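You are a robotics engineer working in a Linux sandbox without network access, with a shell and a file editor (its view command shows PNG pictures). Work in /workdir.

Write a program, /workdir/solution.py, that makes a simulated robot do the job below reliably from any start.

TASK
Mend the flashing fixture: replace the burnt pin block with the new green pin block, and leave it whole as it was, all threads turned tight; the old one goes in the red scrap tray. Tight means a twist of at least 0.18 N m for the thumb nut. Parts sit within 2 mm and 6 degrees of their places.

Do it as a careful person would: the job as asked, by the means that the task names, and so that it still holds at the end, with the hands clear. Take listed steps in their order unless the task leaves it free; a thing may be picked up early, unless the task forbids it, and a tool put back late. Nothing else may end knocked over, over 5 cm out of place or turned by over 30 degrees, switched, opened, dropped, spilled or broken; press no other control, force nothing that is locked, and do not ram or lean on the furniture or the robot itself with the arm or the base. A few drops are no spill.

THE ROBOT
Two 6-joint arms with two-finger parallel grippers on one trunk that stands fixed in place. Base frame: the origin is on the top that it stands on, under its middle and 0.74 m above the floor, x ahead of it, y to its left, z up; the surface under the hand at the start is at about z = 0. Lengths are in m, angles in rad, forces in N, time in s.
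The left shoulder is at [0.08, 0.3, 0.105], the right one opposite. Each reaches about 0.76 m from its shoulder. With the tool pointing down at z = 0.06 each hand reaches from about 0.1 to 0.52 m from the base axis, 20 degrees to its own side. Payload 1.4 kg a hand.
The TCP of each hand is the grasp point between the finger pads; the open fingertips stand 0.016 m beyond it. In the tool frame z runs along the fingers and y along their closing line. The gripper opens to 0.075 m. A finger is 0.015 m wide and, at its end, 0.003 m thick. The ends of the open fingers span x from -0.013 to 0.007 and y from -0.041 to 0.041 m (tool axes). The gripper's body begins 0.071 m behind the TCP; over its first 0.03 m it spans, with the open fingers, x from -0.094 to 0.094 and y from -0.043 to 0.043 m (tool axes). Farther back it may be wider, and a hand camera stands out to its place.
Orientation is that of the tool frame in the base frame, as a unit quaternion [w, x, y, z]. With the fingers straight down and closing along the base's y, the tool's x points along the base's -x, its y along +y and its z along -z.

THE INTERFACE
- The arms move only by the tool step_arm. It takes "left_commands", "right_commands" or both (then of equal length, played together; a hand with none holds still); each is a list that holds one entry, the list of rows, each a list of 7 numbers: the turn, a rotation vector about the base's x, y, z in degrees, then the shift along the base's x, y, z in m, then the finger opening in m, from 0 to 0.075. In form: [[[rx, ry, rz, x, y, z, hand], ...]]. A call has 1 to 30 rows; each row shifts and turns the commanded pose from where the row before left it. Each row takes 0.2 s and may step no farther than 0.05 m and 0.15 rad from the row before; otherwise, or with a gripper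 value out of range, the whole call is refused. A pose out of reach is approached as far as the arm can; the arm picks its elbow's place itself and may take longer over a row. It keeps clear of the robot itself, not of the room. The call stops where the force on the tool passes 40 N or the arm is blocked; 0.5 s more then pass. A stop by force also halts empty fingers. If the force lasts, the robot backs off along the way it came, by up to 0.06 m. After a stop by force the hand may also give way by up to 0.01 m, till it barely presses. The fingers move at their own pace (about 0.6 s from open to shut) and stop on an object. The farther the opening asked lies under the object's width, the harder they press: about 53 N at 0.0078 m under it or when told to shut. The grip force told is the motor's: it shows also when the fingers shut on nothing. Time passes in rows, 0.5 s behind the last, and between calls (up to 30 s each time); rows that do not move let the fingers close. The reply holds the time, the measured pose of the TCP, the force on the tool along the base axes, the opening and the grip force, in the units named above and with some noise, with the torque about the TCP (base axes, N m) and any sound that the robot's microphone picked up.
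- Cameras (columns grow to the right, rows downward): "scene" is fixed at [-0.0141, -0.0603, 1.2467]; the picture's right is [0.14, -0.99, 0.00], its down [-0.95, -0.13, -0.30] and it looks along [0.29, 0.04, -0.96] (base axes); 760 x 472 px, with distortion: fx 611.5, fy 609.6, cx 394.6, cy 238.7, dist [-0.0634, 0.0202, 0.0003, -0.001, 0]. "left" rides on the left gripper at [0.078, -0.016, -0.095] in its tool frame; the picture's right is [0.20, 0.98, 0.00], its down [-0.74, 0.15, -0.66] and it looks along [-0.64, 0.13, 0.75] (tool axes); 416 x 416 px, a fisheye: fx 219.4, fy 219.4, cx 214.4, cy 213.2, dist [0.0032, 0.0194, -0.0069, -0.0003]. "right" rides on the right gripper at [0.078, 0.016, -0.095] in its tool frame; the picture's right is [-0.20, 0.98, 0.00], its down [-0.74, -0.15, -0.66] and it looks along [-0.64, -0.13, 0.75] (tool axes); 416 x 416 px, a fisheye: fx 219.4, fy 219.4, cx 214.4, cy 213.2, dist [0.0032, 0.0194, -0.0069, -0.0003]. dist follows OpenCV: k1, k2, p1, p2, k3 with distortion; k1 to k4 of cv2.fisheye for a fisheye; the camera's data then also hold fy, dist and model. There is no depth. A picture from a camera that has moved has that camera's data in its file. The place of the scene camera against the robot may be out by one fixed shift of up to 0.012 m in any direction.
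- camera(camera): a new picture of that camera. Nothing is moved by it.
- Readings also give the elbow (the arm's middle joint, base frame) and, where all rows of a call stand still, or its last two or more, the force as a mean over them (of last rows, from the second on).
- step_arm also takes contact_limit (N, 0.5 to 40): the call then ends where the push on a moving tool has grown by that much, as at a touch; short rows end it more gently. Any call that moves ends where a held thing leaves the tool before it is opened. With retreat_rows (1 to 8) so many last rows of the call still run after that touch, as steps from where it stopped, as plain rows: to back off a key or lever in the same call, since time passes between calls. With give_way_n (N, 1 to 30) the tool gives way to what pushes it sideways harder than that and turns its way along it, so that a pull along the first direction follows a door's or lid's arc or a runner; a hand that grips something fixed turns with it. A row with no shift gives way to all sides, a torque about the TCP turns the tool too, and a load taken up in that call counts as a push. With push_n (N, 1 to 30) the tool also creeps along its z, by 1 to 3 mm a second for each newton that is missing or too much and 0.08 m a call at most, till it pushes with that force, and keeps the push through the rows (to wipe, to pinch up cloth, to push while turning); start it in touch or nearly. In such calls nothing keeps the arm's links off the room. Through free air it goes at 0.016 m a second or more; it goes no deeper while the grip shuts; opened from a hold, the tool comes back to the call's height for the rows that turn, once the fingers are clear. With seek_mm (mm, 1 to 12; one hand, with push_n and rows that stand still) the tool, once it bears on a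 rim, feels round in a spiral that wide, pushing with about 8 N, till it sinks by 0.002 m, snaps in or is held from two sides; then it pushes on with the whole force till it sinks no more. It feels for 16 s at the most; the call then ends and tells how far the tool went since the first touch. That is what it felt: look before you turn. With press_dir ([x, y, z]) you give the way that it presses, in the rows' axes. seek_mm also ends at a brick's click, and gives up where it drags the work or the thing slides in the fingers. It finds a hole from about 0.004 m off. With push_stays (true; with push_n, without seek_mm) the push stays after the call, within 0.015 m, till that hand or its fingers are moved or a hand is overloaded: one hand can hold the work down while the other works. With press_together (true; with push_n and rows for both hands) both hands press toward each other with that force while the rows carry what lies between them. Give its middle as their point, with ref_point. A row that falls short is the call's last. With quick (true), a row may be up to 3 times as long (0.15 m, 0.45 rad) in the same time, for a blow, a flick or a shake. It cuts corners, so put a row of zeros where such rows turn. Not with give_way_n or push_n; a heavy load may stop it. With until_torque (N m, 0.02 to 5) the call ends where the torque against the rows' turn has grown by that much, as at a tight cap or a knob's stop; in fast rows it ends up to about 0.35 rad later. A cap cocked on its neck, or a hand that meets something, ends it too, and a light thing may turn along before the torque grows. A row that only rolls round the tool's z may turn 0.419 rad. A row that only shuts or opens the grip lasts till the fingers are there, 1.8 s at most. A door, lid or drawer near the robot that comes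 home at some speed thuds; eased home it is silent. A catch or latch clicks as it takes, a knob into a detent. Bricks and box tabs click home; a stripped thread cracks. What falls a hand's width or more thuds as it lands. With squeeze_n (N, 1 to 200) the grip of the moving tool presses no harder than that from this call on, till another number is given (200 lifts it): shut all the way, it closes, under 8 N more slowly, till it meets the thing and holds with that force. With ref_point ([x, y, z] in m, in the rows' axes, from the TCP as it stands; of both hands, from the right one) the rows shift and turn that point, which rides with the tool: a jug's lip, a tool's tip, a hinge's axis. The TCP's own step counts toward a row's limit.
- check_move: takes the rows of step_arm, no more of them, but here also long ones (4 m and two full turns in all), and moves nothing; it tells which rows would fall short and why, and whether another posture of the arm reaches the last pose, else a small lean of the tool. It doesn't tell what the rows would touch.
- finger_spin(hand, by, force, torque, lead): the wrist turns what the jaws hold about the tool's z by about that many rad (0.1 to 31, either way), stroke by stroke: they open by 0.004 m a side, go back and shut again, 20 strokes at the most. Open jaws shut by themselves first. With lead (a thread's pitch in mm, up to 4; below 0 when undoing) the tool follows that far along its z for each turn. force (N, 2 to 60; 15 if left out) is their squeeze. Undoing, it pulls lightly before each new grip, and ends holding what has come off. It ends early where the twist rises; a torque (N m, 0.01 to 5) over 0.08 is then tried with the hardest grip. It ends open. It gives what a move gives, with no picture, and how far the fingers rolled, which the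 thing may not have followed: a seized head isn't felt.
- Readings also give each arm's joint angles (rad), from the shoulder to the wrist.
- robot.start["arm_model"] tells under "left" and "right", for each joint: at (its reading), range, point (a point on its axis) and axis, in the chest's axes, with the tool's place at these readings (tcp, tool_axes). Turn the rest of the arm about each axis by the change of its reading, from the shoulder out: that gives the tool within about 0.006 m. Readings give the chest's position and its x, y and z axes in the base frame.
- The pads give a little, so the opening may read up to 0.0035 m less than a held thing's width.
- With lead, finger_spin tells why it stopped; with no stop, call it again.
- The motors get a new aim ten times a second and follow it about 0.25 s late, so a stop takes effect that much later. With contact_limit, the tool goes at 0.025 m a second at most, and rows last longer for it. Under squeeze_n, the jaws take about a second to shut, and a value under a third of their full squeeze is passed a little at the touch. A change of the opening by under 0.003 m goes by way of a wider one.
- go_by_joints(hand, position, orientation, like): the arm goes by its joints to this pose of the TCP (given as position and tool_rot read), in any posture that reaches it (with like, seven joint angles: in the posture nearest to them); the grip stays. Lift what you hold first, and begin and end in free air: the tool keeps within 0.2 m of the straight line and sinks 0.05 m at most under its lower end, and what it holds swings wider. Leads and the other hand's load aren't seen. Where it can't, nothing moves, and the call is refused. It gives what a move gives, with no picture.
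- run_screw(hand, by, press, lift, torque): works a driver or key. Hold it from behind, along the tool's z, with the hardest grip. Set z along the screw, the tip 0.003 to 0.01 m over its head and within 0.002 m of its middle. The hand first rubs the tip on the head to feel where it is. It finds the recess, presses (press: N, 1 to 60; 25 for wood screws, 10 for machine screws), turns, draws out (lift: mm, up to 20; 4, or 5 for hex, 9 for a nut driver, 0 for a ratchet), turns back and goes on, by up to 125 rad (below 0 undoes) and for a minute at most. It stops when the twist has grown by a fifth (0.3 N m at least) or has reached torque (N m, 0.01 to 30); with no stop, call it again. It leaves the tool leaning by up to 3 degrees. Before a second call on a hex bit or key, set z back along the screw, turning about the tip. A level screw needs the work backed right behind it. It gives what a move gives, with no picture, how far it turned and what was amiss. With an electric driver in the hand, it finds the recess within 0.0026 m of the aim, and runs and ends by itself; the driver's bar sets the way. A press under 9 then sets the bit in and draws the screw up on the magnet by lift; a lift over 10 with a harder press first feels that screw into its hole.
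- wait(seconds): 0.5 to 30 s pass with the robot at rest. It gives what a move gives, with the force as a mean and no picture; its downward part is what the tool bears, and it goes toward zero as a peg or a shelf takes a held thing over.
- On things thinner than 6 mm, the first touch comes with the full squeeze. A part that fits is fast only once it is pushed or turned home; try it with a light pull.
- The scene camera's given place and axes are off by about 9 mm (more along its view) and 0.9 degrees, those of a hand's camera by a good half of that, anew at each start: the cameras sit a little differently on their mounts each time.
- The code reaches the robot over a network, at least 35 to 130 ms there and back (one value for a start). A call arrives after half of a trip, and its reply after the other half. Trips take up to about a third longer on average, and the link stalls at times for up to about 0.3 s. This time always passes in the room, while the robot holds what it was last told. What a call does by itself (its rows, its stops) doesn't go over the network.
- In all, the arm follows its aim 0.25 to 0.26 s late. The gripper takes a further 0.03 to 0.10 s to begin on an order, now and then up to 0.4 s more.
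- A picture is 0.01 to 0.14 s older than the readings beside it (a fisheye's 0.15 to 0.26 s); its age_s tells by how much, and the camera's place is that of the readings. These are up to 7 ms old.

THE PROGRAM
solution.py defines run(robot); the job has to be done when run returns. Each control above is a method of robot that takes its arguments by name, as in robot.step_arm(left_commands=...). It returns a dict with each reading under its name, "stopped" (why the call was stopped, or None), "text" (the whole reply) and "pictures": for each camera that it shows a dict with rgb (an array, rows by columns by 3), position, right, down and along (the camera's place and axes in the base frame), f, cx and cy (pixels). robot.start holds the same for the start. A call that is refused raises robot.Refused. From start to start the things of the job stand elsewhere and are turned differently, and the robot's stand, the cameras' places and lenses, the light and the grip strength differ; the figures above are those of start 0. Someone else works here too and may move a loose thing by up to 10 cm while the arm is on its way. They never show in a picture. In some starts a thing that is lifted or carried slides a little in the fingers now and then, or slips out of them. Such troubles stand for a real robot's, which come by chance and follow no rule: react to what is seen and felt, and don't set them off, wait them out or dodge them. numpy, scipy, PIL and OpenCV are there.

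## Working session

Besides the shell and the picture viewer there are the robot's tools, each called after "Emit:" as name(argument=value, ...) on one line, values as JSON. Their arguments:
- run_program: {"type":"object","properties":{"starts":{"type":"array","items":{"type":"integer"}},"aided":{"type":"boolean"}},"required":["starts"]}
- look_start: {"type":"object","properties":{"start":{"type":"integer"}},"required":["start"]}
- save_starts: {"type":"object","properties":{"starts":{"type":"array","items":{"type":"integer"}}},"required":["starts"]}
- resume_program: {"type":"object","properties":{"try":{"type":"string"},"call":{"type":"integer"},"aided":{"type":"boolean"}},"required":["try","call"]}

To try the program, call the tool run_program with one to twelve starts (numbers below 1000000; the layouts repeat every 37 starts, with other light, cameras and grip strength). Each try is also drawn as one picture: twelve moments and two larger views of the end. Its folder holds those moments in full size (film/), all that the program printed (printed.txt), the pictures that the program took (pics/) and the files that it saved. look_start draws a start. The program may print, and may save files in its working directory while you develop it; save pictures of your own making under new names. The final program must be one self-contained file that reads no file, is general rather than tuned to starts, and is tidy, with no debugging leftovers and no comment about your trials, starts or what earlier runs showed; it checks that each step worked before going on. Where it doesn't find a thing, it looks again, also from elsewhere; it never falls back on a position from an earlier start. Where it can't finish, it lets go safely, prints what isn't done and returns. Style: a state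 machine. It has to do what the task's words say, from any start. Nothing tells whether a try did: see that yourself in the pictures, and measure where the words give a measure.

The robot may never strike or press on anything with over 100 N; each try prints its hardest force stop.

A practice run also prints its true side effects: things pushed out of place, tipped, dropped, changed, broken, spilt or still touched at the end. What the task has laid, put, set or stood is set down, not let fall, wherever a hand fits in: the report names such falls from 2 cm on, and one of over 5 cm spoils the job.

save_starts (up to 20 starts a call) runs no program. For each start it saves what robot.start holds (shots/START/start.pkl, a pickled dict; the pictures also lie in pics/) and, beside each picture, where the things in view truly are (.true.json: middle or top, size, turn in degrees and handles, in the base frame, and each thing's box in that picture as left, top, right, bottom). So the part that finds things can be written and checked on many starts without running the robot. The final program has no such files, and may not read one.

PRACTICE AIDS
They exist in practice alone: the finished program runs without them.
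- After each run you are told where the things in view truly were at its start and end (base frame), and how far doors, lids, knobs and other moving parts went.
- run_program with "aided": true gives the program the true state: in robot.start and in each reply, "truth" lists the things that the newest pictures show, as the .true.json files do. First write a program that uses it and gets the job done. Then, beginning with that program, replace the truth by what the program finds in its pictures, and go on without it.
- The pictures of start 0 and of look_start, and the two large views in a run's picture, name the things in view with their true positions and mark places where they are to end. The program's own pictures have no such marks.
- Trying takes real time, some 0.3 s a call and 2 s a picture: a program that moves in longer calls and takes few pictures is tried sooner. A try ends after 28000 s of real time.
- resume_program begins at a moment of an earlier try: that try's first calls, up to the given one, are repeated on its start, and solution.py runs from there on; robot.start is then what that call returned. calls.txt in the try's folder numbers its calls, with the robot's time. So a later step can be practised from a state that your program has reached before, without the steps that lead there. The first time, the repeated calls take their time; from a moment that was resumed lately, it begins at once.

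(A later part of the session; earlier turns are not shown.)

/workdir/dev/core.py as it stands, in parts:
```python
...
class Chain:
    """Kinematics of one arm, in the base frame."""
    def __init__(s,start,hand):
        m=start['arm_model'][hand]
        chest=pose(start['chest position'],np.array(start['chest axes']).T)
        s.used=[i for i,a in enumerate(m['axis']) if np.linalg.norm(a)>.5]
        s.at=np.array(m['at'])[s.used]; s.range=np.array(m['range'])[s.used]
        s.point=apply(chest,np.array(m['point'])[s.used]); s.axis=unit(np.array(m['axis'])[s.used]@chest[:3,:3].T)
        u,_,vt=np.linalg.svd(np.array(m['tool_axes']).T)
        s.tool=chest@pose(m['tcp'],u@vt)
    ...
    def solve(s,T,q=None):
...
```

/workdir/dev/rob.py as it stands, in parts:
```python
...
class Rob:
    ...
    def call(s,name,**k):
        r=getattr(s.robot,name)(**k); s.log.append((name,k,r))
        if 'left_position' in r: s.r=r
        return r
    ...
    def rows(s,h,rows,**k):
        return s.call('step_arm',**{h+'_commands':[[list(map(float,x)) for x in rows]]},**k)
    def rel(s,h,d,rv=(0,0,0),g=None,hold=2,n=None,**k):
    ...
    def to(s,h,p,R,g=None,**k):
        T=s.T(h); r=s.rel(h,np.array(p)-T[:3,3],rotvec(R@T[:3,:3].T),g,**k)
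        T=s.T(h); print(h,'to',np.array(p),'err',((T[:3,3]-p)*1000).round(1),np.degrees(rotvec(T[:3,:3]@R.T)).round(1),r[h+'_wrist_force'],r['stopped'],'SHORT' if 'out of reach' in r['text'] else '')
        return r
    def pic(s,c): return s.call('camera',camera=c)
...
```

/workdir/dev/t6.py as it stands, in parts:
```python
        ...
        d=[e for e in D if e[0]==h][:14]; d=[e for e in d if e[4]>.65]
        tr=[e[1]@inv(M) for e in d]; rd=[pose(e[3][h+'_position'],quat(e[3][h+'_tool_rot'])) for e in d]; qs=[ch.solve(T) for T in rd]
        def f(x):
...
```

```bash
cd /workdir/dev; mkdir -p old src; mv t?.py old/; cp core.py vis.py rob.py old/; cat > src/a_geometry.py <<'E'
import cv2
import numpy as np
from scipy.ndimage import gaussian_filter1d
from scipy.spatial.transform import Rotation

# ---------------------------------------------------------------- geometry

DOWN = np.diag([-1.0, 1.0, -1.0])  # tool pointing down, closing along y
UP = np.array([0.0, 0.0, 1.0])
DEG = np.pi / 180


class Trouble(Exception):
    """A step did not come out as it should."""


def rot(vector):
    return Rotation.from_rotvec(vector).as_matrix()


def rotvec(matrix):
    return Rotation.from_matrix(matrix).as_rotvec()


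def rot_z(angle):
    return rot(UP * angle)


def pose(position=(0, 0, 0), turn=None):
    result = np.eye(4)
    result[:3, 3] = position
    if turn is not None:
        result[:3, :3] = turn
    return result


def flat_pose(x, y, z=0.0, yaw=0.0):
    return pose((x, y, z), rot_z(yaw))


def inv(frame):
    return pose(-frame[:3, :3].T @ frame[:3, 3], frame[:3, :3].T)


def apply(frame, points):
    return np.asarray(points) @ frame[:3, :3].T + frame[:3, 3]


def moved(frame, step):
    """The frame shifted by step[:3] and turned about its own origin by step[3:]."""
    return pose(frame[:3, 3] + step[:3], rot(step[3:]) @ frame[:3, :3])


def raised(frame, height):
    return pose(UP * height) @ frame


def gap(goal, frame):
    """The step that takes frame to goal."""
    return np.r_[goal[:3, 3] - frame[:3, 3], rotvec(goal[:3, :3] @ frame[:3, :3].T)]


def yaw_of(frame):
    return np.arctan2(frame[1, 0] - frame[0, 1], frame[0, 0] + frame[1, 1])


def tilt_of(frame):
    return np.arccos(np.clip(frame[2, 2], -1, 1))


def levelled(frame, z):
    return flat_pose(frame[0, 3], frame[1, 3], z, yaw_of(frame))


def wrap(angle, period=2 * np.pi):
    return (angle + period / 2) % period - period / 2


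def norm(vectors):
    return np.linalg.norm(vectors, axis=-1)


def unit(vectors):
    return vectors / (norm(vectors)[..., None] + 1e-12)


def squared_up(matrix):
    u, _, vt = np.linalg.svd(matrix)
    return u @ vt


def spread(*sigmas):
    """Covariance of a step, from three shifts in mm and three turns in degrees."""
    return np.diag((np.array(sigmas) * np.repeat([1e-3, DEG], 3)) ** 2)


E
cat > src/b_shapes.py <<'E'
# ---------------------------------------------------------------- shapes

class Box:
    """An upright box in a part's frame."""

    def __init__(self, half, z0, z1, at=(0, 0), bevel=0.0, drawn=True):
        self.lo = np.array([at[0] - half[0], at[1] - half[1], z0])
        self.hi = np.array([at[0] + half[0], at[1] + half[1], z1])
        self.bevel, self.drawn = bevel, drawn
        axes, rows = np.eye(3), []
        for k in range(3):
            i, j = (k + 1) % 3, (k + 2) % 3
            count = max(2, round((self.hi[k] - self.lo[k]) / 0.002))
            for si, sj in ((-1, -1), (-1, 1), (1, -1), (1, 1)):
                corner = np.where(axes[i] * si + axes[j] * sj > 0, self.hi, self.lo)
                for t in np.arange(1, count) / count:
                    point = corner + axes[k] * t * (self.hi[k] - self.lo[k])
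                    rows.append((point, axes[k], axes[i] * si, axes[j] * sj))
        self.samples = [np.array(column) for column in zip(*rows)]

    def edges(self, eye):
        return facing_edges(eye, *self.samples, self.bevel)

    def hides(self, eye, points, grow):
        way = points - eye
        way[np.abs(way) < 1e-9] = 1e-9
        a, b = (self.lo - grow - eye) / way, (self.hi + grow - eye) / way
        enter, leave = np.minimum(a, b).max(1), np.maximum(a, b).min(1)
        return (enter < leave) & (enter < 1) & (leave > 0)


class Cylinder:
    """An upright cylinder in a part's frame."""

    def __init__(self, radius, z0, z1, at=(0, 0), drawn=True):
        self.radius, self.z0, self.z1, self.drawn = radius, z0, z1, drawn
        self.at = np.array([at[0], at[1], 0.0])
        out = circle(max(12, int(2 * np.pi * radius / 0.0015)))
        ring, ups = self.at + out * radius, np.tile(UP, (len(out), 1))
        out = np.vstack([out, out])
        self.samples = [np.vstack([ring + UP * z1, ring + UP * z0]), np.cross(UP, out), out,
                        np.vstack([ups, -ups])]

    def edges(self, eye):
        found = [facing_edges(eye, *self.samples, 0.0)]
        side = (eye - self.at)[:2]
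        heights = np.arange(self.z0 + 0.001, self.z1 - 0.0005, 0.002)
        if norm(side) > 2 * self.radius:
            for sign in (-1, 1):
                angle = np.arctan2(side[1], side[0]) + sign * np.arccos(self.radius / norm(side))
                out = np.tile([np.cos(angle), np.sin(angle), 0], (len(heights), 1))
                found.append((self.at + out * self.radius + np.outer(heights, UP),
                              np.tile(UP, (len(heights), 1)), out, np.ones(len(heights), bool)))
        return [np.concatenate(column) for column in zip(*found)]

    def hides(self, eye, points, grow):
        way, eye = points - eye, eye - self.at
        way[np.abs(way) < 1e-9] = 1e-9
        a, b = (self.z0 - grow - eye[2]) / way[:, 2], (self.z1 + grow - eye[2]) / way[:, 2]
        enter, leave = np.maximum(np.minimum(a, b), 0), np.minimum(np.maximum(a, b), 1)
        nearest = np.clip(-(way[:, :2] @ eye[:2]) / (way[:, :2] ** 2).sum(1), enter, leave)
        return (enter < leave) & (norm(eye[:2] + nearest[:, None] * way[:, :2]) < self.radius + grow)


def circle(count):
    angles = np.linspace(0, 2 * np.pi, count, endpoint=False)
    return np.column_stack([np.cos(angles), np.sin(angles), np.zeros(count)])


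def facing_edges(eye, points, along, face_a, face_b, bevel):
    """Edge points that face the eye: place, direction, outward normal, whether on the outline."""
    view = unit(eye - points)
    a, b = (view * face_a).sum(1), (view * face_b).sum(1)
    out = unit(np.cross(along, view))
    out *= np.sign((out * (face_a + face_b)).sum(1))[:, None]
    rim = (a > 0) != (b > 0)
    keep = rim | ((a > 0.15) & (b > 0.15))
    points = points + bevel * (np.where(rim[:, None], out, unit(face_a + face_b)) - face_a - face_b)
    return points[keep], along[keep], out[keep], rim[keep]


class Shape:
    """Solids of one colour."""

    def __init__(self, hue, *solids):
        self.hue, self.solids = hue, solids


STUD_Y = 0.056
BASE = Shape("blue", Box((0.045, 0.08), 0, 0.018, bevel=0.0015))
PLATE = Shape("tan", Box((0.025, 0.072), 0, 0.006))
BRIDGE = Shape("red", Box((0.011, 0.07), 0.007, 0.019, bevel=0.0005))
NUT = Shape("brass", Cylinder(0.013, 0, 0.014))
GREEN = Shape("green", Box((0.021, 0.021), 0, 0.014))
TRAY = Shape("red", Box((0.055, 0.055), 0, 0.028, bevel=0.003))

# A finger in the tool frame: z, x of its far edge, its thickness. The near edge is straight.
FINGER = np.array([[0.016, -0.0057, 0.0026], [0.0, -0.0202, 0.0055], [-0.012, -0.0312, 0.0077],
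                   [-0.025, -0.0429, 0.0132], [-0.05, -0.0655, 0.0237], [-0.06, -0.074, 0.026]])
FINGER_NEAR = 0.0057
FINGER_TIP = 0.016


def finger_edges(z, opening, side):
    """Points at heights z on a finger's outer, near and far edge."""
    far, thick = (np.interp(-z, -FINGER[:, 0], FINGER[:, k]) for k in (1, 2))
    slope = np.clip(0.002 - z, 0, None) * 0.062
    near = np.full(len(z), FINGER_NEAR)
    return [np.column_stack([x, side * (opening / 2 + y), z])
            for x, y in ((near, thick), (near, slope), (far, slope))]


E
cat > src/c_pictures.py <<'E'
# ---------------------------------------------------------------- pictures

# Hue angle, its tolerance and the least saturation, in white-balanced log colour.
HUES = {"blue": (140, 45, 0.12), "tan": (-75, 35, 0.2), "brass": (-70, 35, 0.2),
        "red": (-5, 35, 0.35), "green": (-150, 35, 0.3)}


class Picture:
    """One picture with its lens, balanced on the grey of the bench mat."""

    def __init__(self, shot):
        self.rgb = np.asarray(shot["rgb"])
        self.size = np.array(self.rgb.shape[1::-1])
        self.focal = np.array([shot["f"], shot.get("fy", shot["f"])])
        self.centre = np.array([shot["cx"], shot["cy"]])
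        self.dist = np.array(shot.get("dist", np.zeros(5)), float)
        self.fisheye = shot.get("model") == "fisheye"
        self.told = pose(shot["position"],
                         squared_up(np.column_stack([shot["right"], shot["down"], shot["along"]])))
        self.camera = self.told
        self.pixels = np.stack(np.meshgrid(*map(np.arange, self.size)), -1)
        self.clear = ((self.pixels > 1) & (self.pixels < self.size - 2)).all(-1)
        if self.fisheye:
            self.clear &= norm(self.pixels - self.centre) < 1.04 * self.focal[0]
        self.image = self.rgb.astype(np.float32) / self.mat_colour().astype(np.float32)
        logs = np.log(cv2.GaussianBlur(self.image, (0, 0), 0.7) + 0.06)
        self.chroma = logs[..., [0, 2]] - logs[..., 1:2]
        self.maps = {}

    def mat_colour(self):
        pixels = self.pixels[::4, ::4][self.clear[::4, ::4]]
        spots = self.on_plane(pixels, 0.0)
        colours = cv2.blur(self.rgb, (3, 3))[pixels[:, 1], pixels[:, 0]] + 1.0
        keep = ((spots[:, 0] > 0) & (spots[:, 0] < 0.43) & (np.abs(spots[:, 1]) < 0.45)
                & (colours.min(1) > 45) & (colours.max(1) < 245))
        colours = colours[keep] if keep.sum() > 50 else colours
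        chroma = np.log(colours[:, [0, 2]] / colours[:, 1:2])
        mode = np.median(chroma, 0)
        for width in (0.2, 0.1, 0.05):
            weights = np.exp(-0.5 * (norm(chroma - mode) / width) ** 2) + 1e-9
            mode = np.average(chroma, 0, weights)
        return np.average(colours[:, 1], 0, weights) * np.exp([mode[0], 0, mode[1]])

    def project(self, points):
        """Pixels of points given in the camera's frame."""
        x, y, z, k = points[..., 0], points[..., 1], points[..., 2], self.dist
        if self.fisheye:
            radius = np.hypot(x, y) + 1e-12
            angle = np.minimum(np.arctan2(radius, z), 1.5)
            q = angle * angle
            gain = angle * (1 + q * (k[0] + q * (k[1] + q * (k[2] + q * k[3])))) / radius
            return np.stack([x * gain, y * gain], -1) * self.focal + self.centre
        x, y = x / z, y / z
        q = x * x + y * y
        gain = 1 + q * (k[0] + q * (k[1] + q * k[4]))
        return np.stack([x * gain + 2 * k[2] * x * y + k[3] * (q + 2 * x * x),
                         y * gain + 2 * k[3] * x * y + k[2] * (q + 2 * y * y)], -1) * self.focal + self.centre

    def where(self, points):
        """Pixels of points given on the bench."""
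        return self.project(apply(inv(self.camera), points))

    def on_plane(self, pixels, z):
        """Where the rays through these pixels meet the level plane at height z."""
        aim = goal = (pixels - self.centre) / self.focal
        for _ in range(6):
            angle = norm(aim)[..., None]
            rays = np.concatenate([unit(aim) * np.sin(angle), np.cos(angle)] if self.fisheye
                                  else [aim, np.ones_like(angle)], -1)
            aim = aim + goal - (self.project(rays) - self.centre) / self.focal
        rays = rays @ self.camera[:3, :3].T
        return self.camera[:3, 3] + rays * (z - self.camera[2, 3]) / np.minimum(rays[..., 2:], -1e-3)

    def mask_hand(self, mount, opening):
        """Leave out the pixels that the hand covers."""
        covered = np.zeros(self.clear.shape, np.uint8)
        for side in (-1, 1):
            pixels = self.project(apply(inv(mount), finger_edges(FINGER[:, 0], opening, side)))
            for k in range(len(FINGER) - 1):
                corners = np.round(pixels[:, k:k + 2].reshape(-1, 2)).astype(np.int32)
                cv2.fillConvexPoly(covered, cv2.convexHull(corners), 1)
        body = [[FINGER_NEAR, y, -0.058] for y in np.linspace(-0.2, 0.2, 21)]
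        line = self.project(apply(inv(mount), body))
        line = np.vstack([line, [[2000, 2000], [-2000, 2000]]])
        cv2.fillPoly(covered, [np.round(line).astype(np.int32)], 1)
        self.clear &= cv2.dilate(covered, np.ones((3, 3))) == 0

    def hue(self, name):
        """How surely each pixel has this colour, from 0 to 1."""
        if name not in self.maps:
            middle, tolerance, least = HUES[name]
            off = np.abs(wrap(np.arctan2(self.chroma[..., 1], self.chroma[..., 0]) / DEG - middle, 360))
            sure = np.clip((tolerance - off) / 15 + 0.5, 0, 1) * np.clip(norm(self.chroma) / least - 0.5, 0, 1)
            if name == "brass":
                sure = np.maximum(sure, np.clip((self.rgb[..., :2].min(-1) - 225.0) / 20, 0, 1))
            self.maps[name] = sure.astype(np.float32)
        return self.maps[name]

    def sees(self, pixels):
        index = np.clip(np.round(pixels), 0, self.size - 1).astype(int)
        return self.clear[index[..., 1], index[..., 0]]


def sample(image, pixels):
    pixels = np.clip(pixels, -1, 5000).astype(np.float32)
    return cv2.remap(image, pixels[..., 0], pixels[..., 1], cv2.INTER_LINEAR, borderMode=cv2.BORDER_REPLICATE)


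def hidden(eye, points, parts, skip=None):
    """Which points lie behind one of the parts, given as (shape, frame)."""
    result = np.zeros(len(points), bool)
    for shape, frame in parts:
        back = inv(frame)
        for solid in shape.solids:
            if solid is not skip:
                result |= solid.hides(apply(back, eye), apply(back, points), 0.0008)
    return result


def outline(eye, parts, others=()):
    """Edge points of the parts that can be seen from eye, with their colours."""
    found = []
    for index, (shape, frame) in enumerate(parts):
        rest = list(parts[:index]) + list(parts[index + 1:]) + list(others)
        for solid in shape.solids:
            if solid.drawn:
                points, along, out, rim = solid.edges(apply(inv(frame), eye))
                points = apply(frame, points)
                ahead = points + unit(eye - points) * 0.003
                keep = ~(hidden(eye, ahead, rest) | hidden(eye, ahead, [(shape, frame)], solid))
                found.append((points[keep], along[keep] @ frame[:3, :3].T, out[keep] @ frame[:3, :3].T,
                              rim[keep], np.full(keep.sum(), shape.hue)))
    return [np.concatenate(column) for column in zip(*found)]


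def across(picture, frame, points, along, out):
    """Pixels of edge points, and their outward normals in the picture."""
    pixels = picture.project(apply(frame, points))
    tangent = picture.project(apply(frame, points + along * 1e-4)) - pixels
    normals = unit(tangent[:, ::-1] * [-1, 1])
    outward = picture.project(apply(frame, points + out * 1e-4)) - pixels
    return pixels, normals * np.where((normals * outward).sum(1) < 0, -1, 1)[:, None]


def best_peaks(offsets, slope, merit, reach):
    """The best peak of each profile of slopes, to a fraction of a pixel, and its score."""
    middle = slope[:, 6:-6]
    score = merit * (middle >= slope[:, 5:-7]) * (middle > slope[:, 7:-5]) * (middle > 0.02)
    score = score * np.minimum(middle / 0.15, 1) * np.exp(-0.5 * (offsets[6:-6] / reach) ** 2)
    rows, best = np.arange(len(score)), score.argmax(1)
    a, b, c = (slope[rows, best + k] for k in (5, 6, 7))
    fraction = np.clip(0.25 * (a - c) / np.minimum(a - 2 * b + c, -1e-9), -0.5, 0.5)
    return offsets[best + 6] + fraction, score[rows, best]


def find_edges(picture, pixels, normals, rim, hues, reach):
    """How far along its normal each edge really lies, and how well it shows."""
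    offsets = np.arange(-reach - 3, reach + 3.01, 0.5)
    lines = pixels[:, None] + offsets[:, None] * normals[:, None]
    change = gaussian_filter1d(sample(picture.image, lines), 1.2, axis=1, order=1) * 2
    light = change.mean(2)
    slope = np.sqrt(light ** 2 + 3 * ((change - light[..., None]) ** 2).mean(2))
    own = np.zeros(slope.shape)
    for hue in set(hues):
        own[hues == hue] = sample(picture.hue(hue), lines[hues == hue])
    inside, outside = (own[:, 2:-10] + own[:, 3:-9]) / 2, (own[:, 10:-2] + own[:, 9:-3]) / 2
    merit = (0.1 + inside) * np.where(rim[:, None], 1.15 - outside, 0.5 * (0.15 + outside))
    return best_peaks(offsets, slope, merit * picture.sees(lines[:, 2:-10]) * picture.sees(lines[:, 10:-2]), reach)


def adjust(picture, place, step, prior, points, normals, goal, score, reach):
    """Robust least squares on the step that brings the points onto their edges."""
    def errors(x):
        return (picture.project(apply(place(x), points)) * normals).sum(1) - goal

    error = errors(step)
    slopes = np.column_stack([(errors(step + 1e-5 * axis) - error) / 1e-5 for axis in np.eye(6)])
    stiffness = np.linalg.inv(prior)
    for width in reach * np.array([1, 0.6, 0.4, 0.3, 0.25, 0.25]):
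        weights = np.minimum(3 * score, 1) / (1 + (error / width) ** 2) ** 2 / (0.5 * reach ** 2)
        information = slopes.T @ (slopes * weights[:, None]) + stiffness
        step = step - np.linalg.solve(information, slopes.T @ (weights * error) + stiffness @ step)
        error = errors(step)
    return step, np.linalg.inv(information), (np.abs(error) < 1) & (score > 0.05)


class Fit:
    """The step, within the prior, that lays the parts' edges on those of the picture.

    place(step) is the parts' frame in the camera's. quality is the share of the outline in
    view that was met, count the number of its points.
    """

    def __init__(self, picture, place, prior, parts, others=(), step=None, reaches=(6, 4, 3, 2, 2)):
        self.step = np.zeros(6) if step is None else step
        self.covariance, self.quality, self.count = prior, 0.0, 0
        for reach in reaches:
            frame = place(self.step)
            points, along, out, rim, hues = outline(inv(frame)[:3, 3], parts, others)
            pixels, normals = across(picture, frame, points, along, out)
            keep = (picture.sees(pixels + 2 * normals) & picture.sees(pixels - 2 * normals) & (rim | (reach <= 3)))
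            points, pixels, normals, rim, hues = (x[keep] for x in (points, pixels, normals, rim, hues))
            if rim.sum() < 10:
                self.quality, self.count = 0.0, 0
                return
            shift, score = find_edges(picture, pixels, normals, rim, hues, reach)
            self.step, self.covariance, met = adjust(picture, place, self.step, prior, points, normals,
                                                     (pixels * normals).sum(1) + shift, score, reach)
            self.quality, self.count = met[rim].mean(), int(rim.sum())
        self.pixels, self.met = picture.project(apply(place(self.step), points)), met


def search(picture, frame, parts, reach, yaws, others=(), grain=0.002):
    """The place near frame, on its level, where the parts' colours fit best: score and frame."""
    ticks = np.arange(-reach, reach + 1e-6, grain)
    shifts = np.array([[x, y, 0] for x in ticks for y in ticks])
    eye, best = picture.camera[:3, 3], (-1.0, frame)
    for yaw in yaws:
        turned = moved(frame, np.r_[0, 0, 0, UP * yaw])
        points, _, out, rim, hues = outline(eye, [(shape, turned @ at) for shape, at in parts], others)
        total, count = np.zeros(len(shifts)), np.zeros(len(shifts))
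        for hue in set(hues[rim]):
            pick = np.flatnonzero(rim & (hues == hue))[::max(1, rim.sum() // 60)]
            inner, outer = (picture.where(points[pick] + side * 1.2 * grain * out[pick] + shifts[:, None])
                            for side in (-1, 1))
            seen = picture.sees(inner) & picture.sees(outer)
            total += (seen * (sample(picture.hue(hue), inner) - sample(picture.hue(hue), outer))).sum(1)
            count += 0.3 + 0.7 * seen.mean(1) * 0 + (0.25 + 0.75 * seen).sum(1)
        scores = total / np.maximum(count, 1)
        if scores.max() > best[0]:
            best = (scores.max(), pose(shifts[scores.argmax()]) @ turned)
    return best


def blobs(picture, hue, z, least, most):
    """Middles of the patches of this colour over the bench whose area (m²) lies in the range."""
    cell = 0.002
    grid = np.stack(np.meshgrid(np.arange(0.05, 0.58, cell), np.arange(-0.45, 0.45, cell), [z], indexing="ij"), -1)[:, :, 0]
    pixels = picture.where(grid)
    patch = ((sample(picture.hue(hue), pixels) > 0.5) & picture.sees(pixels)).astype(np.uint8)
    patch = cv2.morphologyEx(patch, cv2.MORPH_OPEN, np.ones((3, 3)))
    _, _, stats, middles = cv2.connectedComponentsWithStats(patch)
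    return [grid[0, 0] + cell * np.array([middles[k, 1], middles[k, 0], 0])
            for k in np.argsort(-stats[:, 4]) if k and least < stats[k, 4] * cell ** 2 < most]


def fit_mount(picture, mount, opening):
    """The camera's true place in the tool frame, from the fingers' outline; None if unclear."""
    def place(x):
        return inv(mount) @ moved(np.eye(4), x)

    heights = np.arange(0.015, -0.04, -0.002)
    points, along, out = [], [], []
    for side in (-1, 1):
        edges, beyond = finger_edges(heights, opening, side), finger_edges(heights + 1e-4, opening, side)
        for k, sign in ((0, 1), (2, -1)):
            points += list(edges[k])
            along += list(unit(beyond[k] - edges[k]))
            out += [[0, side * sign, 0]] * len(heights)
        points += [[FINGER_NEAR, side * (opening / 2 + 0.0012), FINGER_TIP]] * 4
        along += [[0, 1, 0]] * 4
        out += [[0, 0, 1]] * 4
    points, along, out = np.array(points), np.array(along), np.array(out)
    grey, step = picture.image.mean(2), np.zeros(6)
    for reach in (30, 20, 12, 8, 5, 3, 2, 2):
        pixels, normals = across(picture, place(step), points, along, out)
        offsets = np.arange(-reach - 3, reach + 3.01, 0.5)
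        lines = sample(grey, pixels[:, None] + offsets[:, None] * normals[:, None])
        slope = gaussian_filter1d(lines, 1.2, axis=1, order=1) * 2
        shift, score = best_peaks(offsets, slope, np.clip((0.8 - lines[:, 1:-11]) / 0.3, 0, 1), reach)
        step, _, met = adjust(picture, place, step, spread(6, 6, 6, 0.3, 0.3, 0.3), points, normals,
                              (pixels * normals).sum(1) + shift, score, reach)
    return (inv(place(step)) if met.mean() > 0.7 else None), met.mean()


E
sed -i 's/count += 0.3 + 0.7 \* seen.mean(1) \* 0 + (0.25/count += (0.25/' src/c_pictures.py
cat > lib.py <<'E'
import glob,pickle,sys,time,json
from PIL import Image
SRC=''.join(open(f).read() for f in sorted(glob.glob('/workdir/dev/src/*.py')))
open('/tmp/built.py','w').write(SRC)
exec(compile(SRC,'/tmp/built.py','exec'))
np.set_printoptions(precision=2,suppress=True,linewidth=200)
def draw(pic,fits,S=2):
    im=cv2.resize(pic.rgb,None,fx=S,fy=S,interpolation=cv2.INTER_CUBIC)
    for f in fits:
        if hasattr(f,'pixels'):
            for p,g in zip(f.pixels,f.met): cv2.circle(im,tuple(np.round((p+.5)*S-.5).astype(int).tolist()),1,(0,255,0) if g else (255,0,255),-1)
    return im
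def truths(i):
    d={}
    for c in('scene','left','right'):
        for x in json.load(open(f'/workdir/shots/{i}/pics/000_{c}.true.json'))['things']:
            if 'centre' in x: d[x['name']]=x
    return d
E
cat > t1.py <<'E'
from lib import *
PARTS=[(BASE,pose()),(PLATE,pose([0,0,.034])),(BRIDGE,pose([0,0,.04])),(NUT,pose([0,.056,.059])),(NUT,pose([0,-.056,.059]))]
for i in range(27):
    st=pickle.load(open(f'../shots/{i}/start.pkl','rb')); pic=Picture(st['pictures']['scene']); tr=truths(i); t=time.time(); o=[]
    for name,hue,z,lo,hi,parts,reach,yaws,gr in(('nest plate','red',.055,8e-4,6e-3,PARTS,.024,np.arange(-9,10,3)*DEG,.003),('green pin block','green',.01,3e-4,3e-3,[(GREEN,pose())],.015,np.arange(0,90,10)*DEG,.003),('red scrap tray','red',.015,3e-3,.02,[(TRAY,pose())],.024,np.arange(0,90,6)*DEG,.004)):
        c=sorted([search(pic,flat_pose(*b[:2]),parts,reach,yaws,grain=gr) for b in blobs(pic,hue,z,lo,hi)],key=lambda x:-x[0])
        o.append(f"{name[:5]} {np.array([x[0] for x in c[:3]])} "+(f"{((c[0][1][:2,3]-tr[name]['centre'][:2])*1000).round()} {wrap(yaw_of(c[0][1])/DEG-tr[name]['yaw'],90):.0f}" if c and name in tr else '-'))
    print(i,' | '.join(o),round(time.time()-t,1))
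E
python3 t1.py
```

```text
0 nest  [0.77] [-4. -6.] 0 | green [0.96] [-4. -6.] -3 | red s [0.97] [-1. -7.] 2 0.2
1 nest  [0.9] [-8. -3.] 0 | green [1.] [-8. -2.] -1 | red s [1.] [-6. -3.] -1 0.2
2 nest  [0.82] [ 1. -1.] 0 | green [0.46] [-3. -1.] -3 | red s [0.92 0.16] - 0.2
3 nest  [0.79] [1. 3.] 0 | green [0.51] [2. 1.] -3 | red s [0.98] [1. 7.] 2 0.2
4 nest  [0.83] [-4. -2.] 0 | green [1.] [-4. -0.] -2 | red s [0.84 0.16] [-2. -9.] 3 0.2
5 nest  [0.8] [ 15. -12.] 0 | green [] - | red s [0.96] [ 25. -20.] 2 0.1
6 nest  [0.73] [21. 17.] 0 | green [0.95] [20. 19.] 4 | red s [0.9] [24. 14.] 3 0.2
7 nest  [0.9  0.09] [ 15. -19.] -3 | green [1.] [ 11. -16.] -2 | red s [0.94 0.14] [ 17. -20.] 2 0.2
8 nest  [0.93 0.13 0.12] [-4. -3.] 0 | green [0.48] [-6. -4.] 2 | red s [0.89 0.15] [-4. -4.] -2 0.3
9 nest  [0.78] [-15.  -8.] 0 | green [] - | red s [0.97 0.15] [-18.  -5.] -3 0.2
10 nest  [0.84] [ 8. -4.] 0 | green [0.99] [ 9. -6.] 1 | red s [0.83] [ 8. -4.] 2 0.2
11 nest  [0.85] [  3. -23.] 0 | green [0.98] [  4. -21.] -5 | red s [0.99] [  1. -30.] -1 0.2
12 nest  [0.86 0.12] [-16.   1.] 0 | green [0.99] [-13.   3.] -1 | red s [0.22] [-9. 18.] -43 0.2
13 nest  [0.81] [-10.  16.] 0 | green [0.97] [-10.  15.] -5 | red s [1.] [-7. 15.] -1 0.2
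14 nest  [0.82] [13. 17.] 0 | green [0.94] [15. 18.] 6 | red s [0.97] [17. 16.] -2 0.2
15 nest  [0.8  0.09] [16.  5.] 0 | green [0.96] [14.  6.] -1 | red s [0.99] [19.  1.] -1 0.2
16 nest  [0.72] [ 23. -15.] 0 | green [0.9] [ 22. -13.] -3 | red s [0.97] [ 28. -18.] 1 0.2
17 nest  [0.86] [-10.   8.] 0 | green [0.82] [-9.  5.] 1 | red s [0.85] [-10.   6.] 0 0.2
18 nest  [0.77] [ 14. -10.] 0 | green [0.99] [18. -9.] 1 | red s [0.94] [ 14. -15.] 2 0.2
19 nest  [0.78] [ 15. -11.] 0 | green [0.9] [ 15. -12.] -5 | red s [0.92 0.18] [ 22. -19.] 0 0.2
20 nest  [0.73] [ 7. -6.] 0 | green [0.99] [ 9. -2.] 1 | red s [0.94] [ 12. -12.] -2 0.2
21 nest  [0.94] [ 5. 12.] 0 | green [0.99] [ 7. 12.] 0 | red s [1.] [ 7. 11.] 0 0.2
22 nest  [0.91] [-6. -9.] 0 | green [0.41] [-5. -7.] -3 | red s [1.] [ -2. -12.] 2 0.2
23 nest  [0.89] [11. -2.] 0 | green [0.96] [11.  1.] -3 | red s [0.84] [11.  2.] 1 0.2
24 nest  [0.77] [28. 14.] 0 | green [0.96] [23. 12.] -3 | red s [0.97] [28.  8.] -3 0.2
25 nest  [0.91] [ 3. -6.] 0 | green [] - | red s [0.99] [ 2. -5.] 2 0.1
26 nest  [0.78] [ 3. -2.] 0 | green [0.99] [-0.  0.] -4 | red s [0.96] [ 8. -2.] 4 0.2
```

```bash
cd /workdir/dev; cat > src/d_arm.py <<'E'
# ---------------------------------------------------------------- arms

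class Chain:
    """Kinematics of one arm, in the base frame."""

    def __init__(self, start, hand):
        model = start["arm_model"][hand]
        chest = pose(start["chest position"], squared_up(np.array(start["chest axes"]).T))
        used = norm(np.array(model["axis"])) > 0.5
        self.zero, self.limits = np.array(model["at"])[used], np.array(model["range"])[used]
        self.points = apply(chest, np.array(model["point"])[used])
        self.axes = unit(np.array(model["axis"])[used] @ chest[:3, :3].T)
        self.tool = chest @ pose(model["tcp"], squared_up(np.array(model["tool_axes"]).T))

    def forward(self, joints):
        """The tool's frame and its Jacobian."""
        frame, axes, points = np.eye(4), [], []
        for point, axis, turn in zip(self.points, self.axes, rot(self.axes * (joints - self.zero)[:, None])):
            axes.append(frame[:3, :3] @ axis)
            points.append(apply(frame, point))
            frame = frame @ pose(point - turn @ point, turn)
        frame = frame @ self.tool
        return frame, np.vstack([np.cross(axes, frame[:3, 3] - np.array(points)).T, np.array(axes).T])

    def bearing(self, position):
        way = position[:2] - self.points[0, :2]
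        return np.arctan2(way[1], way[0])

    def heading(self, tool):
        """The tool's turn about the vertical, counted so that the wrist never has to pass its stop."""
        bearing = self.bearing(tool[:3, 3])
        return bearing + wrap(yaw_of(tool[:3, :3] @ DOWN) - bearing)

    def solve(self, tool):
        """Joint angles for this tool frame, and whether they reach it."""
        joints, bearing = self.zero.copy(), self.bearing(tool[:3, 3])
        joints[0] = bearing * self.axes[0, 2]
        joints[5] = (self.heading(tool) - bearing) * self.axes[5, 2]
        for _ in range(25):
            frame, jacobian = self.forward(joints)
            error = gap(tool, frame)
            if np.abs(error).max() < 1e-4:
                return joints, True
            step = np.linalg.solve(jacobian.T @ jacobian + 1e-5 * np.eye(6), jacobian.T @ error)
            joints = joints + step * min(1, 0.4 / np.abs(step).max())
        return joints, False

    def slack(self, tool):
        """How far the joints stay from their stops; below zero if out of reach."""
        joints, reached = self.solve(tool)
        return min((joints - self.limits[:, 0]).min(), (self.limits[:, 1] - joints).min()) if reached else -1.0


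def tool_at(position, yaw, lean=0.0):
    """A tool frame that points down, turned by yaw and leaning away from its camera by lean."""
    return pose(position, rot_z(yaw) @ rot([0, -lean, 0]) @ DOWN)


class Link:
    """The robot and its newest readings."""

    def __init__(self, robot):
        self.robot, self.reply = robot, robot.start

    def call(self, name, **arguments):
        try:
            self.reply = getattr(self.robot, name)(**arguments)
        except self.robot.Refused as refusal:
            raise Trouble(f"{name} was refused: {refusal}")
        return self.reply

    def shot(self, camera):
        return self.robot.camera(camera=camera)["pictures"][camera]


class Arm:
    """One arm. It learns from its pictures how far the true tool lies from the readings."""

    # The error is that of six joint offsets, a fixed shift, and a part that changes as it moves.
    WANDER = spread(1.8, 1.8, 1.8, 0.5, 0.5, 0.5)
    PLAY = spread(0.6, 0.6, 0.6, 0.2, 0.2, 0.2)

    def __init__(self, link, hand):
        start = link.robot.start
        self.link, self.hand = link, hand
        self.side = 1 if hand == "left" else -1
        self.chain = Chain(start, hand)
        self.home = self.aim = self.last_look = self.reading()
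        self.opening = 0.075
        camera = Picture(start["pictures"][hand]).told
        self.told_mount = self.mount = inv(self.reading()) @ camera
        self.state = np.zeros(15)
        self.doubt = np.diag(np.r_[np.array([1, 0.7, 0.7, 2.5, 2.5, 2.5]) * DEG, 0.02, 0.02, 0.003, np.zeros(6)] ** 2)
        self.doubt[9:, 9:] = self.WANDER

    def read(self, name):
        return np.array(self.link.reply[f"{self.hand}_{name}"], float)

    def reading(self):
        return pose(self.read("position"), Rotation.from_quat(np.roll(self.read("tool_rot"), -1)).as_matrix())

    def error_map(self, reading):
        jacobian = self.chain.forward(self.chain.solve(reading)[0])[1]
        return np.hstack([jacobian, np.eye(6)[:, :3], np.eye(6)])

    def kept(self, reading):
        """How much of the error seen in the last picture still holds at this reading."""
        step = gap(reading, self.last_look)
        return np.exp(-norm(step[:3]) / 0.25 - norm(step[3:]) / 2.0)

    def error(self, reading):
        return self.error_map(reading) @ (self.state * np.repeat([1, self.kept(reading)], [9, 6]))

    def tool(self):
        """The best guess of where the tool truly is."""
        reading = self.reading()
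        return moved(reading, self.error(reading))

    def reading_for(self, tool):
        reading = tool
        for _ in range(2):
            reading = moved(tool, -self.error(reading))
        return reading

    def slack(self, tool):
        return self.chain.slack(self.reading_for(tool))

    def reachable(self, tool, margin=3 * DEG):
        """The tool frame, leaning outward as little as is needed to reach it; None if out of reach."""
        bearing = self.chain.bearing(tool[:3, 3])
        for lean in np.arange(0, 41, 2.5) * DEG:
            leaning = moved(tool, np.array([0, 0, 0, np.sin(bearing), -np.cos(bearing), 0]) * lean)
            if self.slack(leaning) > margin:
                return leaning
        return None

    # Looking

    def look(self):
        """A picture from the hand, with the camera's place as well as it is known."""
        reading, keep = self.reading(), self.kept(self.reading())
        fade = np.repeat([1, keep], [9, 6])
        self.state, self.doubt = self.state * fade, self.doubt * np.outer(fade, fade)
        self.doubt[9:, 9:] += (1 - keep ** 2) * self.WANDER + self.PLAY
        self.last_look = reading
        picture = Picture(self.link.shot(self.hand))
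        picture.mask_hand(self.mount, float(self.read("opening")))
        picture.camera = self.tool() @ self.mount
        return picture

    def tool_doubt(self):
        errors = self.error_map(self.reading())
        return errors @ self.doubt @ errors.T

    def take_bearings(self, picture, parts, others=(), least=0.55):
        """Correct the tool's place by parts whose places are known."""
        tool, prior = self.tool(), self.tool_doubt()

        def place(step):
            return inv(moved(tool, step) @ self.mount)

        fit = Fit(picture, place, prior, parts, others)
        if fit.quality < 0.75:
            reach = np.clip(3.5 * np.sqrt(prior[0, 0] + prior[1, 1]), 0.008, 0.05)
            middle = parts[0][1]
            _, seen = search(picture, middle, [(shape, inv(middle) @ at) for shape, at in parts], reach,
                             np.array([-3, 0, 3]) * DEG, others)
            again = Fit(picture, place, prior, parts, others, gap(middle @ inv(seen) @ tool, tool),
                        reaches=(8, 6, 4, 3, 2, 2))
            fit = max(fit, again, key=lambda f: f.quality)
        fit.good = fit.quality >= least and fit.count >= 30
        if fit.good:
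            gain = self.doubt @ self.error_map(self.reading()).T @ np.linalg.inv(prior)
            self.state = self.state + gain @ fit.step
            self.doubt = self.doubt - gain @ (prior - fit.covariance) @ gain.T
            picture.camera = self.tool() @ self.mount
        return fit

    # Moving

    def play(self, steps, **options):
        """Run rows, given as steps; returns why they ended early, or None."""
        for first in range(0, len(steps), 30):
            rows = [[*map(float, step[3:] / DEG), *map(float, step[:3]), float(self.opening)]
                    for step in steps[first:first + 30]]
            reply = self.link.call("step_arm", **{f"{self.hand}_commands": [rows]}, **options)
            if reply["stopped"] or "out of reach" in reply["text"]:
                self.aim = self.reading()
                return reply["stopped"] or "out of reach"
            for step in steps[first:first + 30]:
                self.aim = moved(self.aim, step)
        return None

    def path(self, start, goal, pace):
        """Steps from one reading to another."""
        ends = []
        for frame in (start, goal):
            yaw = self.chain.heading(frame)
            ends.append(np.r_[frame[:3, 3], yaw, rotvec(frame[:3, :3] @ DOWN @ rot_z(-yaw))])
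        way = ends[1] - ends[0]
        count = int(np.ceil(max(norm(way[:3]) / pace, (abs(way[3]) + norm(way[4:])) / min(0.13, 8 * pace), 1)))
        frames = [pose(x[:3], rot(x[4:]) @ rot_z(x[3]) @ DOWN) for x in np.linspace(ends[0], ends[1], count + 1)]
        return [gap(after, before) for before, after in zip(frames, frames[1:])]

    def move(self, *tools, pace=0.025, **options):
        """Go through these true tool frames; returns why it ended early, or None."""
        readings = [self.aim] + [self.reading_for(tool) for tool in tools]
        steps = [step for a, b in zip(readings, readings[1:]) for step in self.path(a, b, pace)]
        return self.play(steps + [np.zeros(6)], **options)

    def settle(self, tool, within=0.0007, tries=5):
        """Work the tool onto this frame against the joints' friction."""
        goal = self.reading_for(tool)
        for _ in range(tries):
            error = gap(goal, self.reading())
            if norm(error[:3]) < within and norm(error[3:]) < 1.2 * DEG:
                break
            self.play(self.path(self.aim, moved(self.aim, 0.7 * error), 0.01))
        self.aim = goal

    def grip(self, opening, **options):
        self.opening = opening
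        self.play([np.zeros(6)] * 3, **options)
        return float(self.read("opening"))


E
cat > harness.py <<'E'
"""Development wrapper: logs every call, and can replay a log."""
import pickle,os
class Logged:
    def __init__(s,robot):
        s.robot=robot; s.start=robot.start; s.Refused=robot.Refused; s.log=[('start',{},robot.start)]
    def __getattr__(s,name):
        if name.startswith('__'): raise AttributeError(name)
        def f(**k):
            r=getattr(s.robot,name)(**k); s.log.append((name,k,r)); return r
        return f
    def save(s): pickle.dump(s.log,open('log.pkl','wb'))
    def truth(s,name):
        for e in s.log[::-1]:
            t=e[-1].get('truth')
            if t:
                t=[x for x in (t['things'] if isinstance(t,dict) else t) if x['name']==name and 'centre' in x]
                if t: return t
    def dump(s,obj,name):
        class P(pickle.Pickler):
            def persistent_id(_,o): return 'robot' if o is s else None
        with open(name,'wb') as f: P(f).dump(obj)
    def load(s,name):
        class U(pickle.Unpickler):
            def persistent_load(_,p): return s
        return U(open(name,'rb')).load()
E
cat > ex1.py <<'E'
from lib import *
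from harness import *
def fixture(F,*names):
    d={'base':(BASE,pose()),'plate':(PLATE,pose([0,0,.034])),'bridge':(BRIDGE,pose([0,0,.04])),'nut+':(NUT,pose([0,.056,.059])),'nut-':(NUT,pose([0,-.056,.059]))}
    return [(d[n][0],F@d[n][1]) for n in (names or d)]
def show(a,tag=''):
    T=a.tool(); print(tag,'tool',(T[:3,3]*1000).round(1),'tilt',(rotvec(T[:3,:3]@DOWN@rot_z(-a.chain.heading(T)))[:2]/DEG).round(1),'yaw',round(a.chain.heading(T)/DEG,1),'read-aim',(gap(a.reading(),a.aim)[:3]*1000).round(1),'F',a.read('wrist_force'),'M',a.read('ft_torque'),'g',a.link.reply[a.hand+'_opening'],a.read('gripper_force'),a.link.reply['stopped'])
def start(robot):
    link=Link(robot); arms={h:Arm(link,h) for h in('left','right')}
    pic=Picture(robot.start['pictures']['scene'])
    F=max([search(pic,flat_pose(*b[:2]),fixture(np.eye(4)),.024,np.arange(-9,10,3)*DEG,grain=.003) for b in blobs(pic,'red',.055,8e-4,6e-3)],key=lambda x:x[0])[1]
    f=Fit(pic,lambda x:inv(pic.camera)@moved(F,x),spread(5,5,.01,.01,.01,3),fixture(np.eye(4)),reaches=(3,2,2)); F=levelled(moved(F,f.step),0); print('F',F[:3,3]*1000,yaw_of(F)/DEG,f.quality)
    for a in arms.values():
        shots=[]
        for p,yaw in(([-.06,.11*a.side,.125],-a.side*30),([.02,.05*a.side,.125],0),([0,.03*a.side,.12],-a.side*80)):
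            a.move(a.reachable(tool_at(apply(F,p),yaw*DEG))); pic=a.look(); shots.append(pic)
            if len(shots)==1:
                m,q=fit_mount(pic,a.mount,float(a.read('opening'))); print('mount',q,None if m is None else gap(m,a.told_mount)*([1e3]*3+[57.3]*3))
                if m is not None: a.mount=m
                continue
            f=a.take_bearings(pic,fixture(F)); print(a.hand,f.quality,f.count,f.step*([1e3]*3+[57.3]*3))
            m,q=fit_mount(pic,a.mount,float(a.read('opening'))); print('mount',q,None if m is None else gap(m,a.told_mount)*([1e3]*3+[57.3]*3))
        a.move(a.home)
    return link,arms,F
def go(robot):
    link,arms,F=start(robot)
    a=arms['right']; n=apply(F,[0,-.056,0]); 
    def bear(): f=a.take_bearings(a.look(),fixture(F)); print('  bear',round(f.quality,2),f.count,f.step*([1e3]*3+[57.3]*3))
    # touch the top of the base
    p=apply(F,[-.09,-.03,0]); a.opening=0.0
    a.move(tool_at(p+UP*.12,20*DEG),tool_at(p+UP*.03,20*DEG)); show(a); bear()
    for z in(.022,.019,.016,.013,.010,.007,.004,.01,.016,.022): a.move(tool_at(p+UP*z,20*DEG)); show(a,z)
    a.move(tool_at(p+UP*.03,20*DEG)); show(a); print(a.move(tool_at(p+UP*.005,20*DEG),pace=.003,contact_limit=4)); show(a); print(link.reply['text'][-400:])
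    a.move(tool_at(p+UP*.03,20*DEG)); show(a)
    a.opening=.05
    a.move(tool_at(p+UP*.11,20*DEG),tool_at(n+UP*.11,45*DEG)); bear()
    for z in(.095,.077):
        T=tool_at(n+UP*z,45*DEG); a.move(T); a.settle(T); show(a); bear(); show(a); a.settle(T); show(a)
    robot.dump((link,arms,F),'state.pkl'); print('calls',len(robot.log)-1)
    for k in range(3):
        r=link.call('finger_spin',hand='right',by=-12.6,force=20,lead=-1.0); print(r['text'].split('right_elbow')[1]); show(a); bear(); show(a); print(robot.truth('thumb nut'))
E
cat > ../solution.py <<'E'
import sys; sys.path.insert(0,'/workdir/dev')
import ex1
def run(robot):
    r=ex1.Logged(robot)
    try: ex1.go(r)
    finally: r.save()
E
cat > /workdir/pp.sh <<'E'
#!/bin/bash
cat $(ls -d /workdir/runs/* | tail -1)/printed.txt
E
chmod +x ../pp.sh
```

```text
(no output)
```

Emit:
run_program(starts=[1], aided=true)

```text
start 1: the program ran to its end; ended at 288 s after 51 calls; force stops 0; side effects: none; picture: runs/006_start1/film.png
truly, at the start (base frame, m): green pin block middle [0.343, 0.194, 0.009], turned -99.0 degrees; nest plate middle [0.3, 0.04, 0.037], turned -90.0 degrees; reference board middle [0.3, 0.04, 0.041], turned -90.0 degrees; red bridge middle [0.3, 0.04, 0.05], turned -90.0 degrees; thumb nut middle [0.3, 0.096, 0.066], turned -90.0 degrees; thumb nut middle [0.3, -0.016, 0.066], turned -90.0 degrees; red scrap tray top [0.32, -0.156, 0.004], turned -59.0 degrees; white plug middle [0.351, 0.295, 0.005], turned -90.0 degrees; white plug middle [0.351, 0.341, 0.005], turned -90.0 degrees; blue plug middle [0.348, 0.395, 0.005], turned -90.0 degrees; blue plug middle [0.347, 0.441, 0.005], turned -90.0 degrees; red scrap tray middle [0.32, -0.156, 0.014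], turned -59.0 degrees; docked watch head middle [0.469, 0.47, 0.051], turned -20.0 degrees; white lead middle [0.229, 0.318, 0.002]; red plug middle [0.348, 0.495, 0.005], turned -90.0 degrees; blue lead middle [0.229, 0.418, 0.002]
truly, at the end (base frame, m): green pin block middle [0.343, 0.194, 0.009], turned -99.0 degrees; nest plate middle [0.3, 0.04, 0.037], turned -90.0 degrees; reference board middle [0.3, 0.04, 0.041], turned -90.0 degrees; red bridge middle [0.3, 0.04, 0.05], turned -90.0 degrees; thumb nut middle [0.3, 0.096, 0.066], turned -90.0 degrees; thumb nut middle [0.3, -0.016, 0.071], turned 123.0 degrees; burnt pin block middle [0.3, 0.04, 0.027], turned -90.0 degrees; red scrap tray top [0.32, -0.156, 0.004], turned -59.0 degrees; white plug middle [0.351, 0.295, 0.005], turned -90.0 degrees; white plug middle [0.351, 0.341, 0.005], turned -90.0 degrees; red scrap tray middle [0.32, -0.156, 0.014], turned -59.0 degrees; blue plug middle [0.348, 0.395, 0.005], turned -90.0 degrees; blue plug middle [0.347, 0.441, 0.005], turned -90.0 degrees; white lead middle [0.229, 0.318, 0.002]; red plug middle [0.348, 0.495, 0.005], turned -90.0 degrees; fixture leaflet middle [0.541, -0.092, 0.133], turned -98.0 degrees
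.5] M [-0.04  0.01  0.03] g 0.0499 0.1 None
 tool [292.8 -18.4  77.2] tilt [0.1 0. ] yaw 45.3 read-aim [ 0.1 -0.5  0.2] F [1.4 1.9 0.5] M [-0.04  0.01  0.03] g 0.0499 0.1 None
calls 45
: [0.1219, -0.213, 0.3539]
chest position: [0.0001, -0.0001, 0.1048]
chest axes: [[1.0, 0.0, 0.0], [0.0, 1.0, 0.0], [0.0, 0.0, 1.0]]
fingers rolled: -11.17
strokes: 5
 tool [291.2 -18.3  78.3] tilt [0.7 1.2] yaw 166.5 read-aim [-2.   0.1 -0.4] F [-0.7 -0.2 -0.2] M [-0.01  0.03  0.  ] g 0.0751 0.0 None
  bear 0.72 513 [ 1.1   0.34 -0.62 -0.5   0.13  0.18]
 tool [292.3 -17.9  77.7] tilt [0.2 1.4] yaw 166.7 read-aim [-2.   0.1 -0.4] F [-0.7 -0.2 -0.2] M [-0.01  0.03  0.  ] g 0.0751 0.0 None
[{'name': 'thumb nut', 'centre': [0.3, 0.096, 0.066], 'size': [0.026, 0.026, 0.014], 'yaw': -90.0, 'tilt': 0, 'foot_top_z': [0.059, 0.073]}, {'name': 'thumb nut', 'centre': [0.3, -0.016, 0.068], 'size': [0.026, 0.026, 0.014], 'yaw': -180.0, 'tilt': 0, 'foot_top_z': [0.061, 0.075]}]
: [0.1219, -0.213, 0.3539]
chest position: [0.0001, -0.0001, 0.1048]
chest axes: [[1.0, 0.0, 0.0], [0.0, 1.0, 0.0], [0.0, 0.0, 1.0]]
fingers rolled: -9.076
strokes: 4
 tool [290.9 -17.7  78.1] tilt [0.1 2.1] yaw 168.8 read-aim [-3.4  0.4  0.1] F [0.1 0.5 0. ] M [ 0.   -0.02  0.03] g 0.0747 0.1 None
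  bear 0.71 516 [-0.26  0.08  0.18 -0.09  0.    0.02]
 tool [290.6 -17.6  78.3] tilt [-0.   2.1] yaw 168.8 read-aim [-3.4  0.4  0.1] F [0.1 0.5 0. ] M [ 0.   -0.02  0.03] g 0.0747 0.1 None
[{'name': 'thumb nut', 'centre': [0.3, 0.096, 0.066], 'size': [0.026, 0.026, 0.014], 'yaw': -90.0, 'tilt': 0, 'foot_top_z': [0.059, 0.073]}, {'name': 'thumb nut', 'centre': [0.3, -0.016, 0.069], 'size': [0.026, 0.026, 0.014], 'yaw': -28.0, 'tilt': 0, 'foot_top_z': [0.062, 0.076]}]
: [0.123, -0.2139, 0.354]
chest position: [0.0001, -0.0001, 0.1048]
chest axes: [[1.0, 0.0, 0.0], [0.0, 1.0, 0.0], [0.0, 0.0, 1.0]]
fingers rolled: -9.076
strokes: 4
 tool [291.3 -18.   78.2] tilt [0.1 2.2] yaw 169.6 read-aim [-2.7 -0.   0.1] F [-0.3 -0.3 -0.9] M [0.03 0.02 0.  ] g 0.0745 0.1 None
  bear 0.68 517 [ 0.12  0.24  0.36 -0.04 -0.03  0.03]
 tool [291.5 -17.8  78.6] tilt [0.  2.2] yaw 169.6 read-aim [-2.7 -0.   0.1] F [-0.3 -0.3 -0.9] M [0.03 0.02 0.  ] g 0.0745 0.1 None
[{'name': 'thumb nut', 'centre': [0.3, 0.096, 0.066], 'size': [0.026, 0.026, 0.014], 'yaw': -90.0, 'tilt': 0, 'foot_top_z': [0.059, 0.073]}, {'name': 'thumb nut', 'centre': [0.3, -0.016, 0.071], 'size': [0.026, 0.026, 0.014], 'yaw': 123.0, 'tilt': 0, 'foot_top_z': [0.064, 0.078]}]
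```

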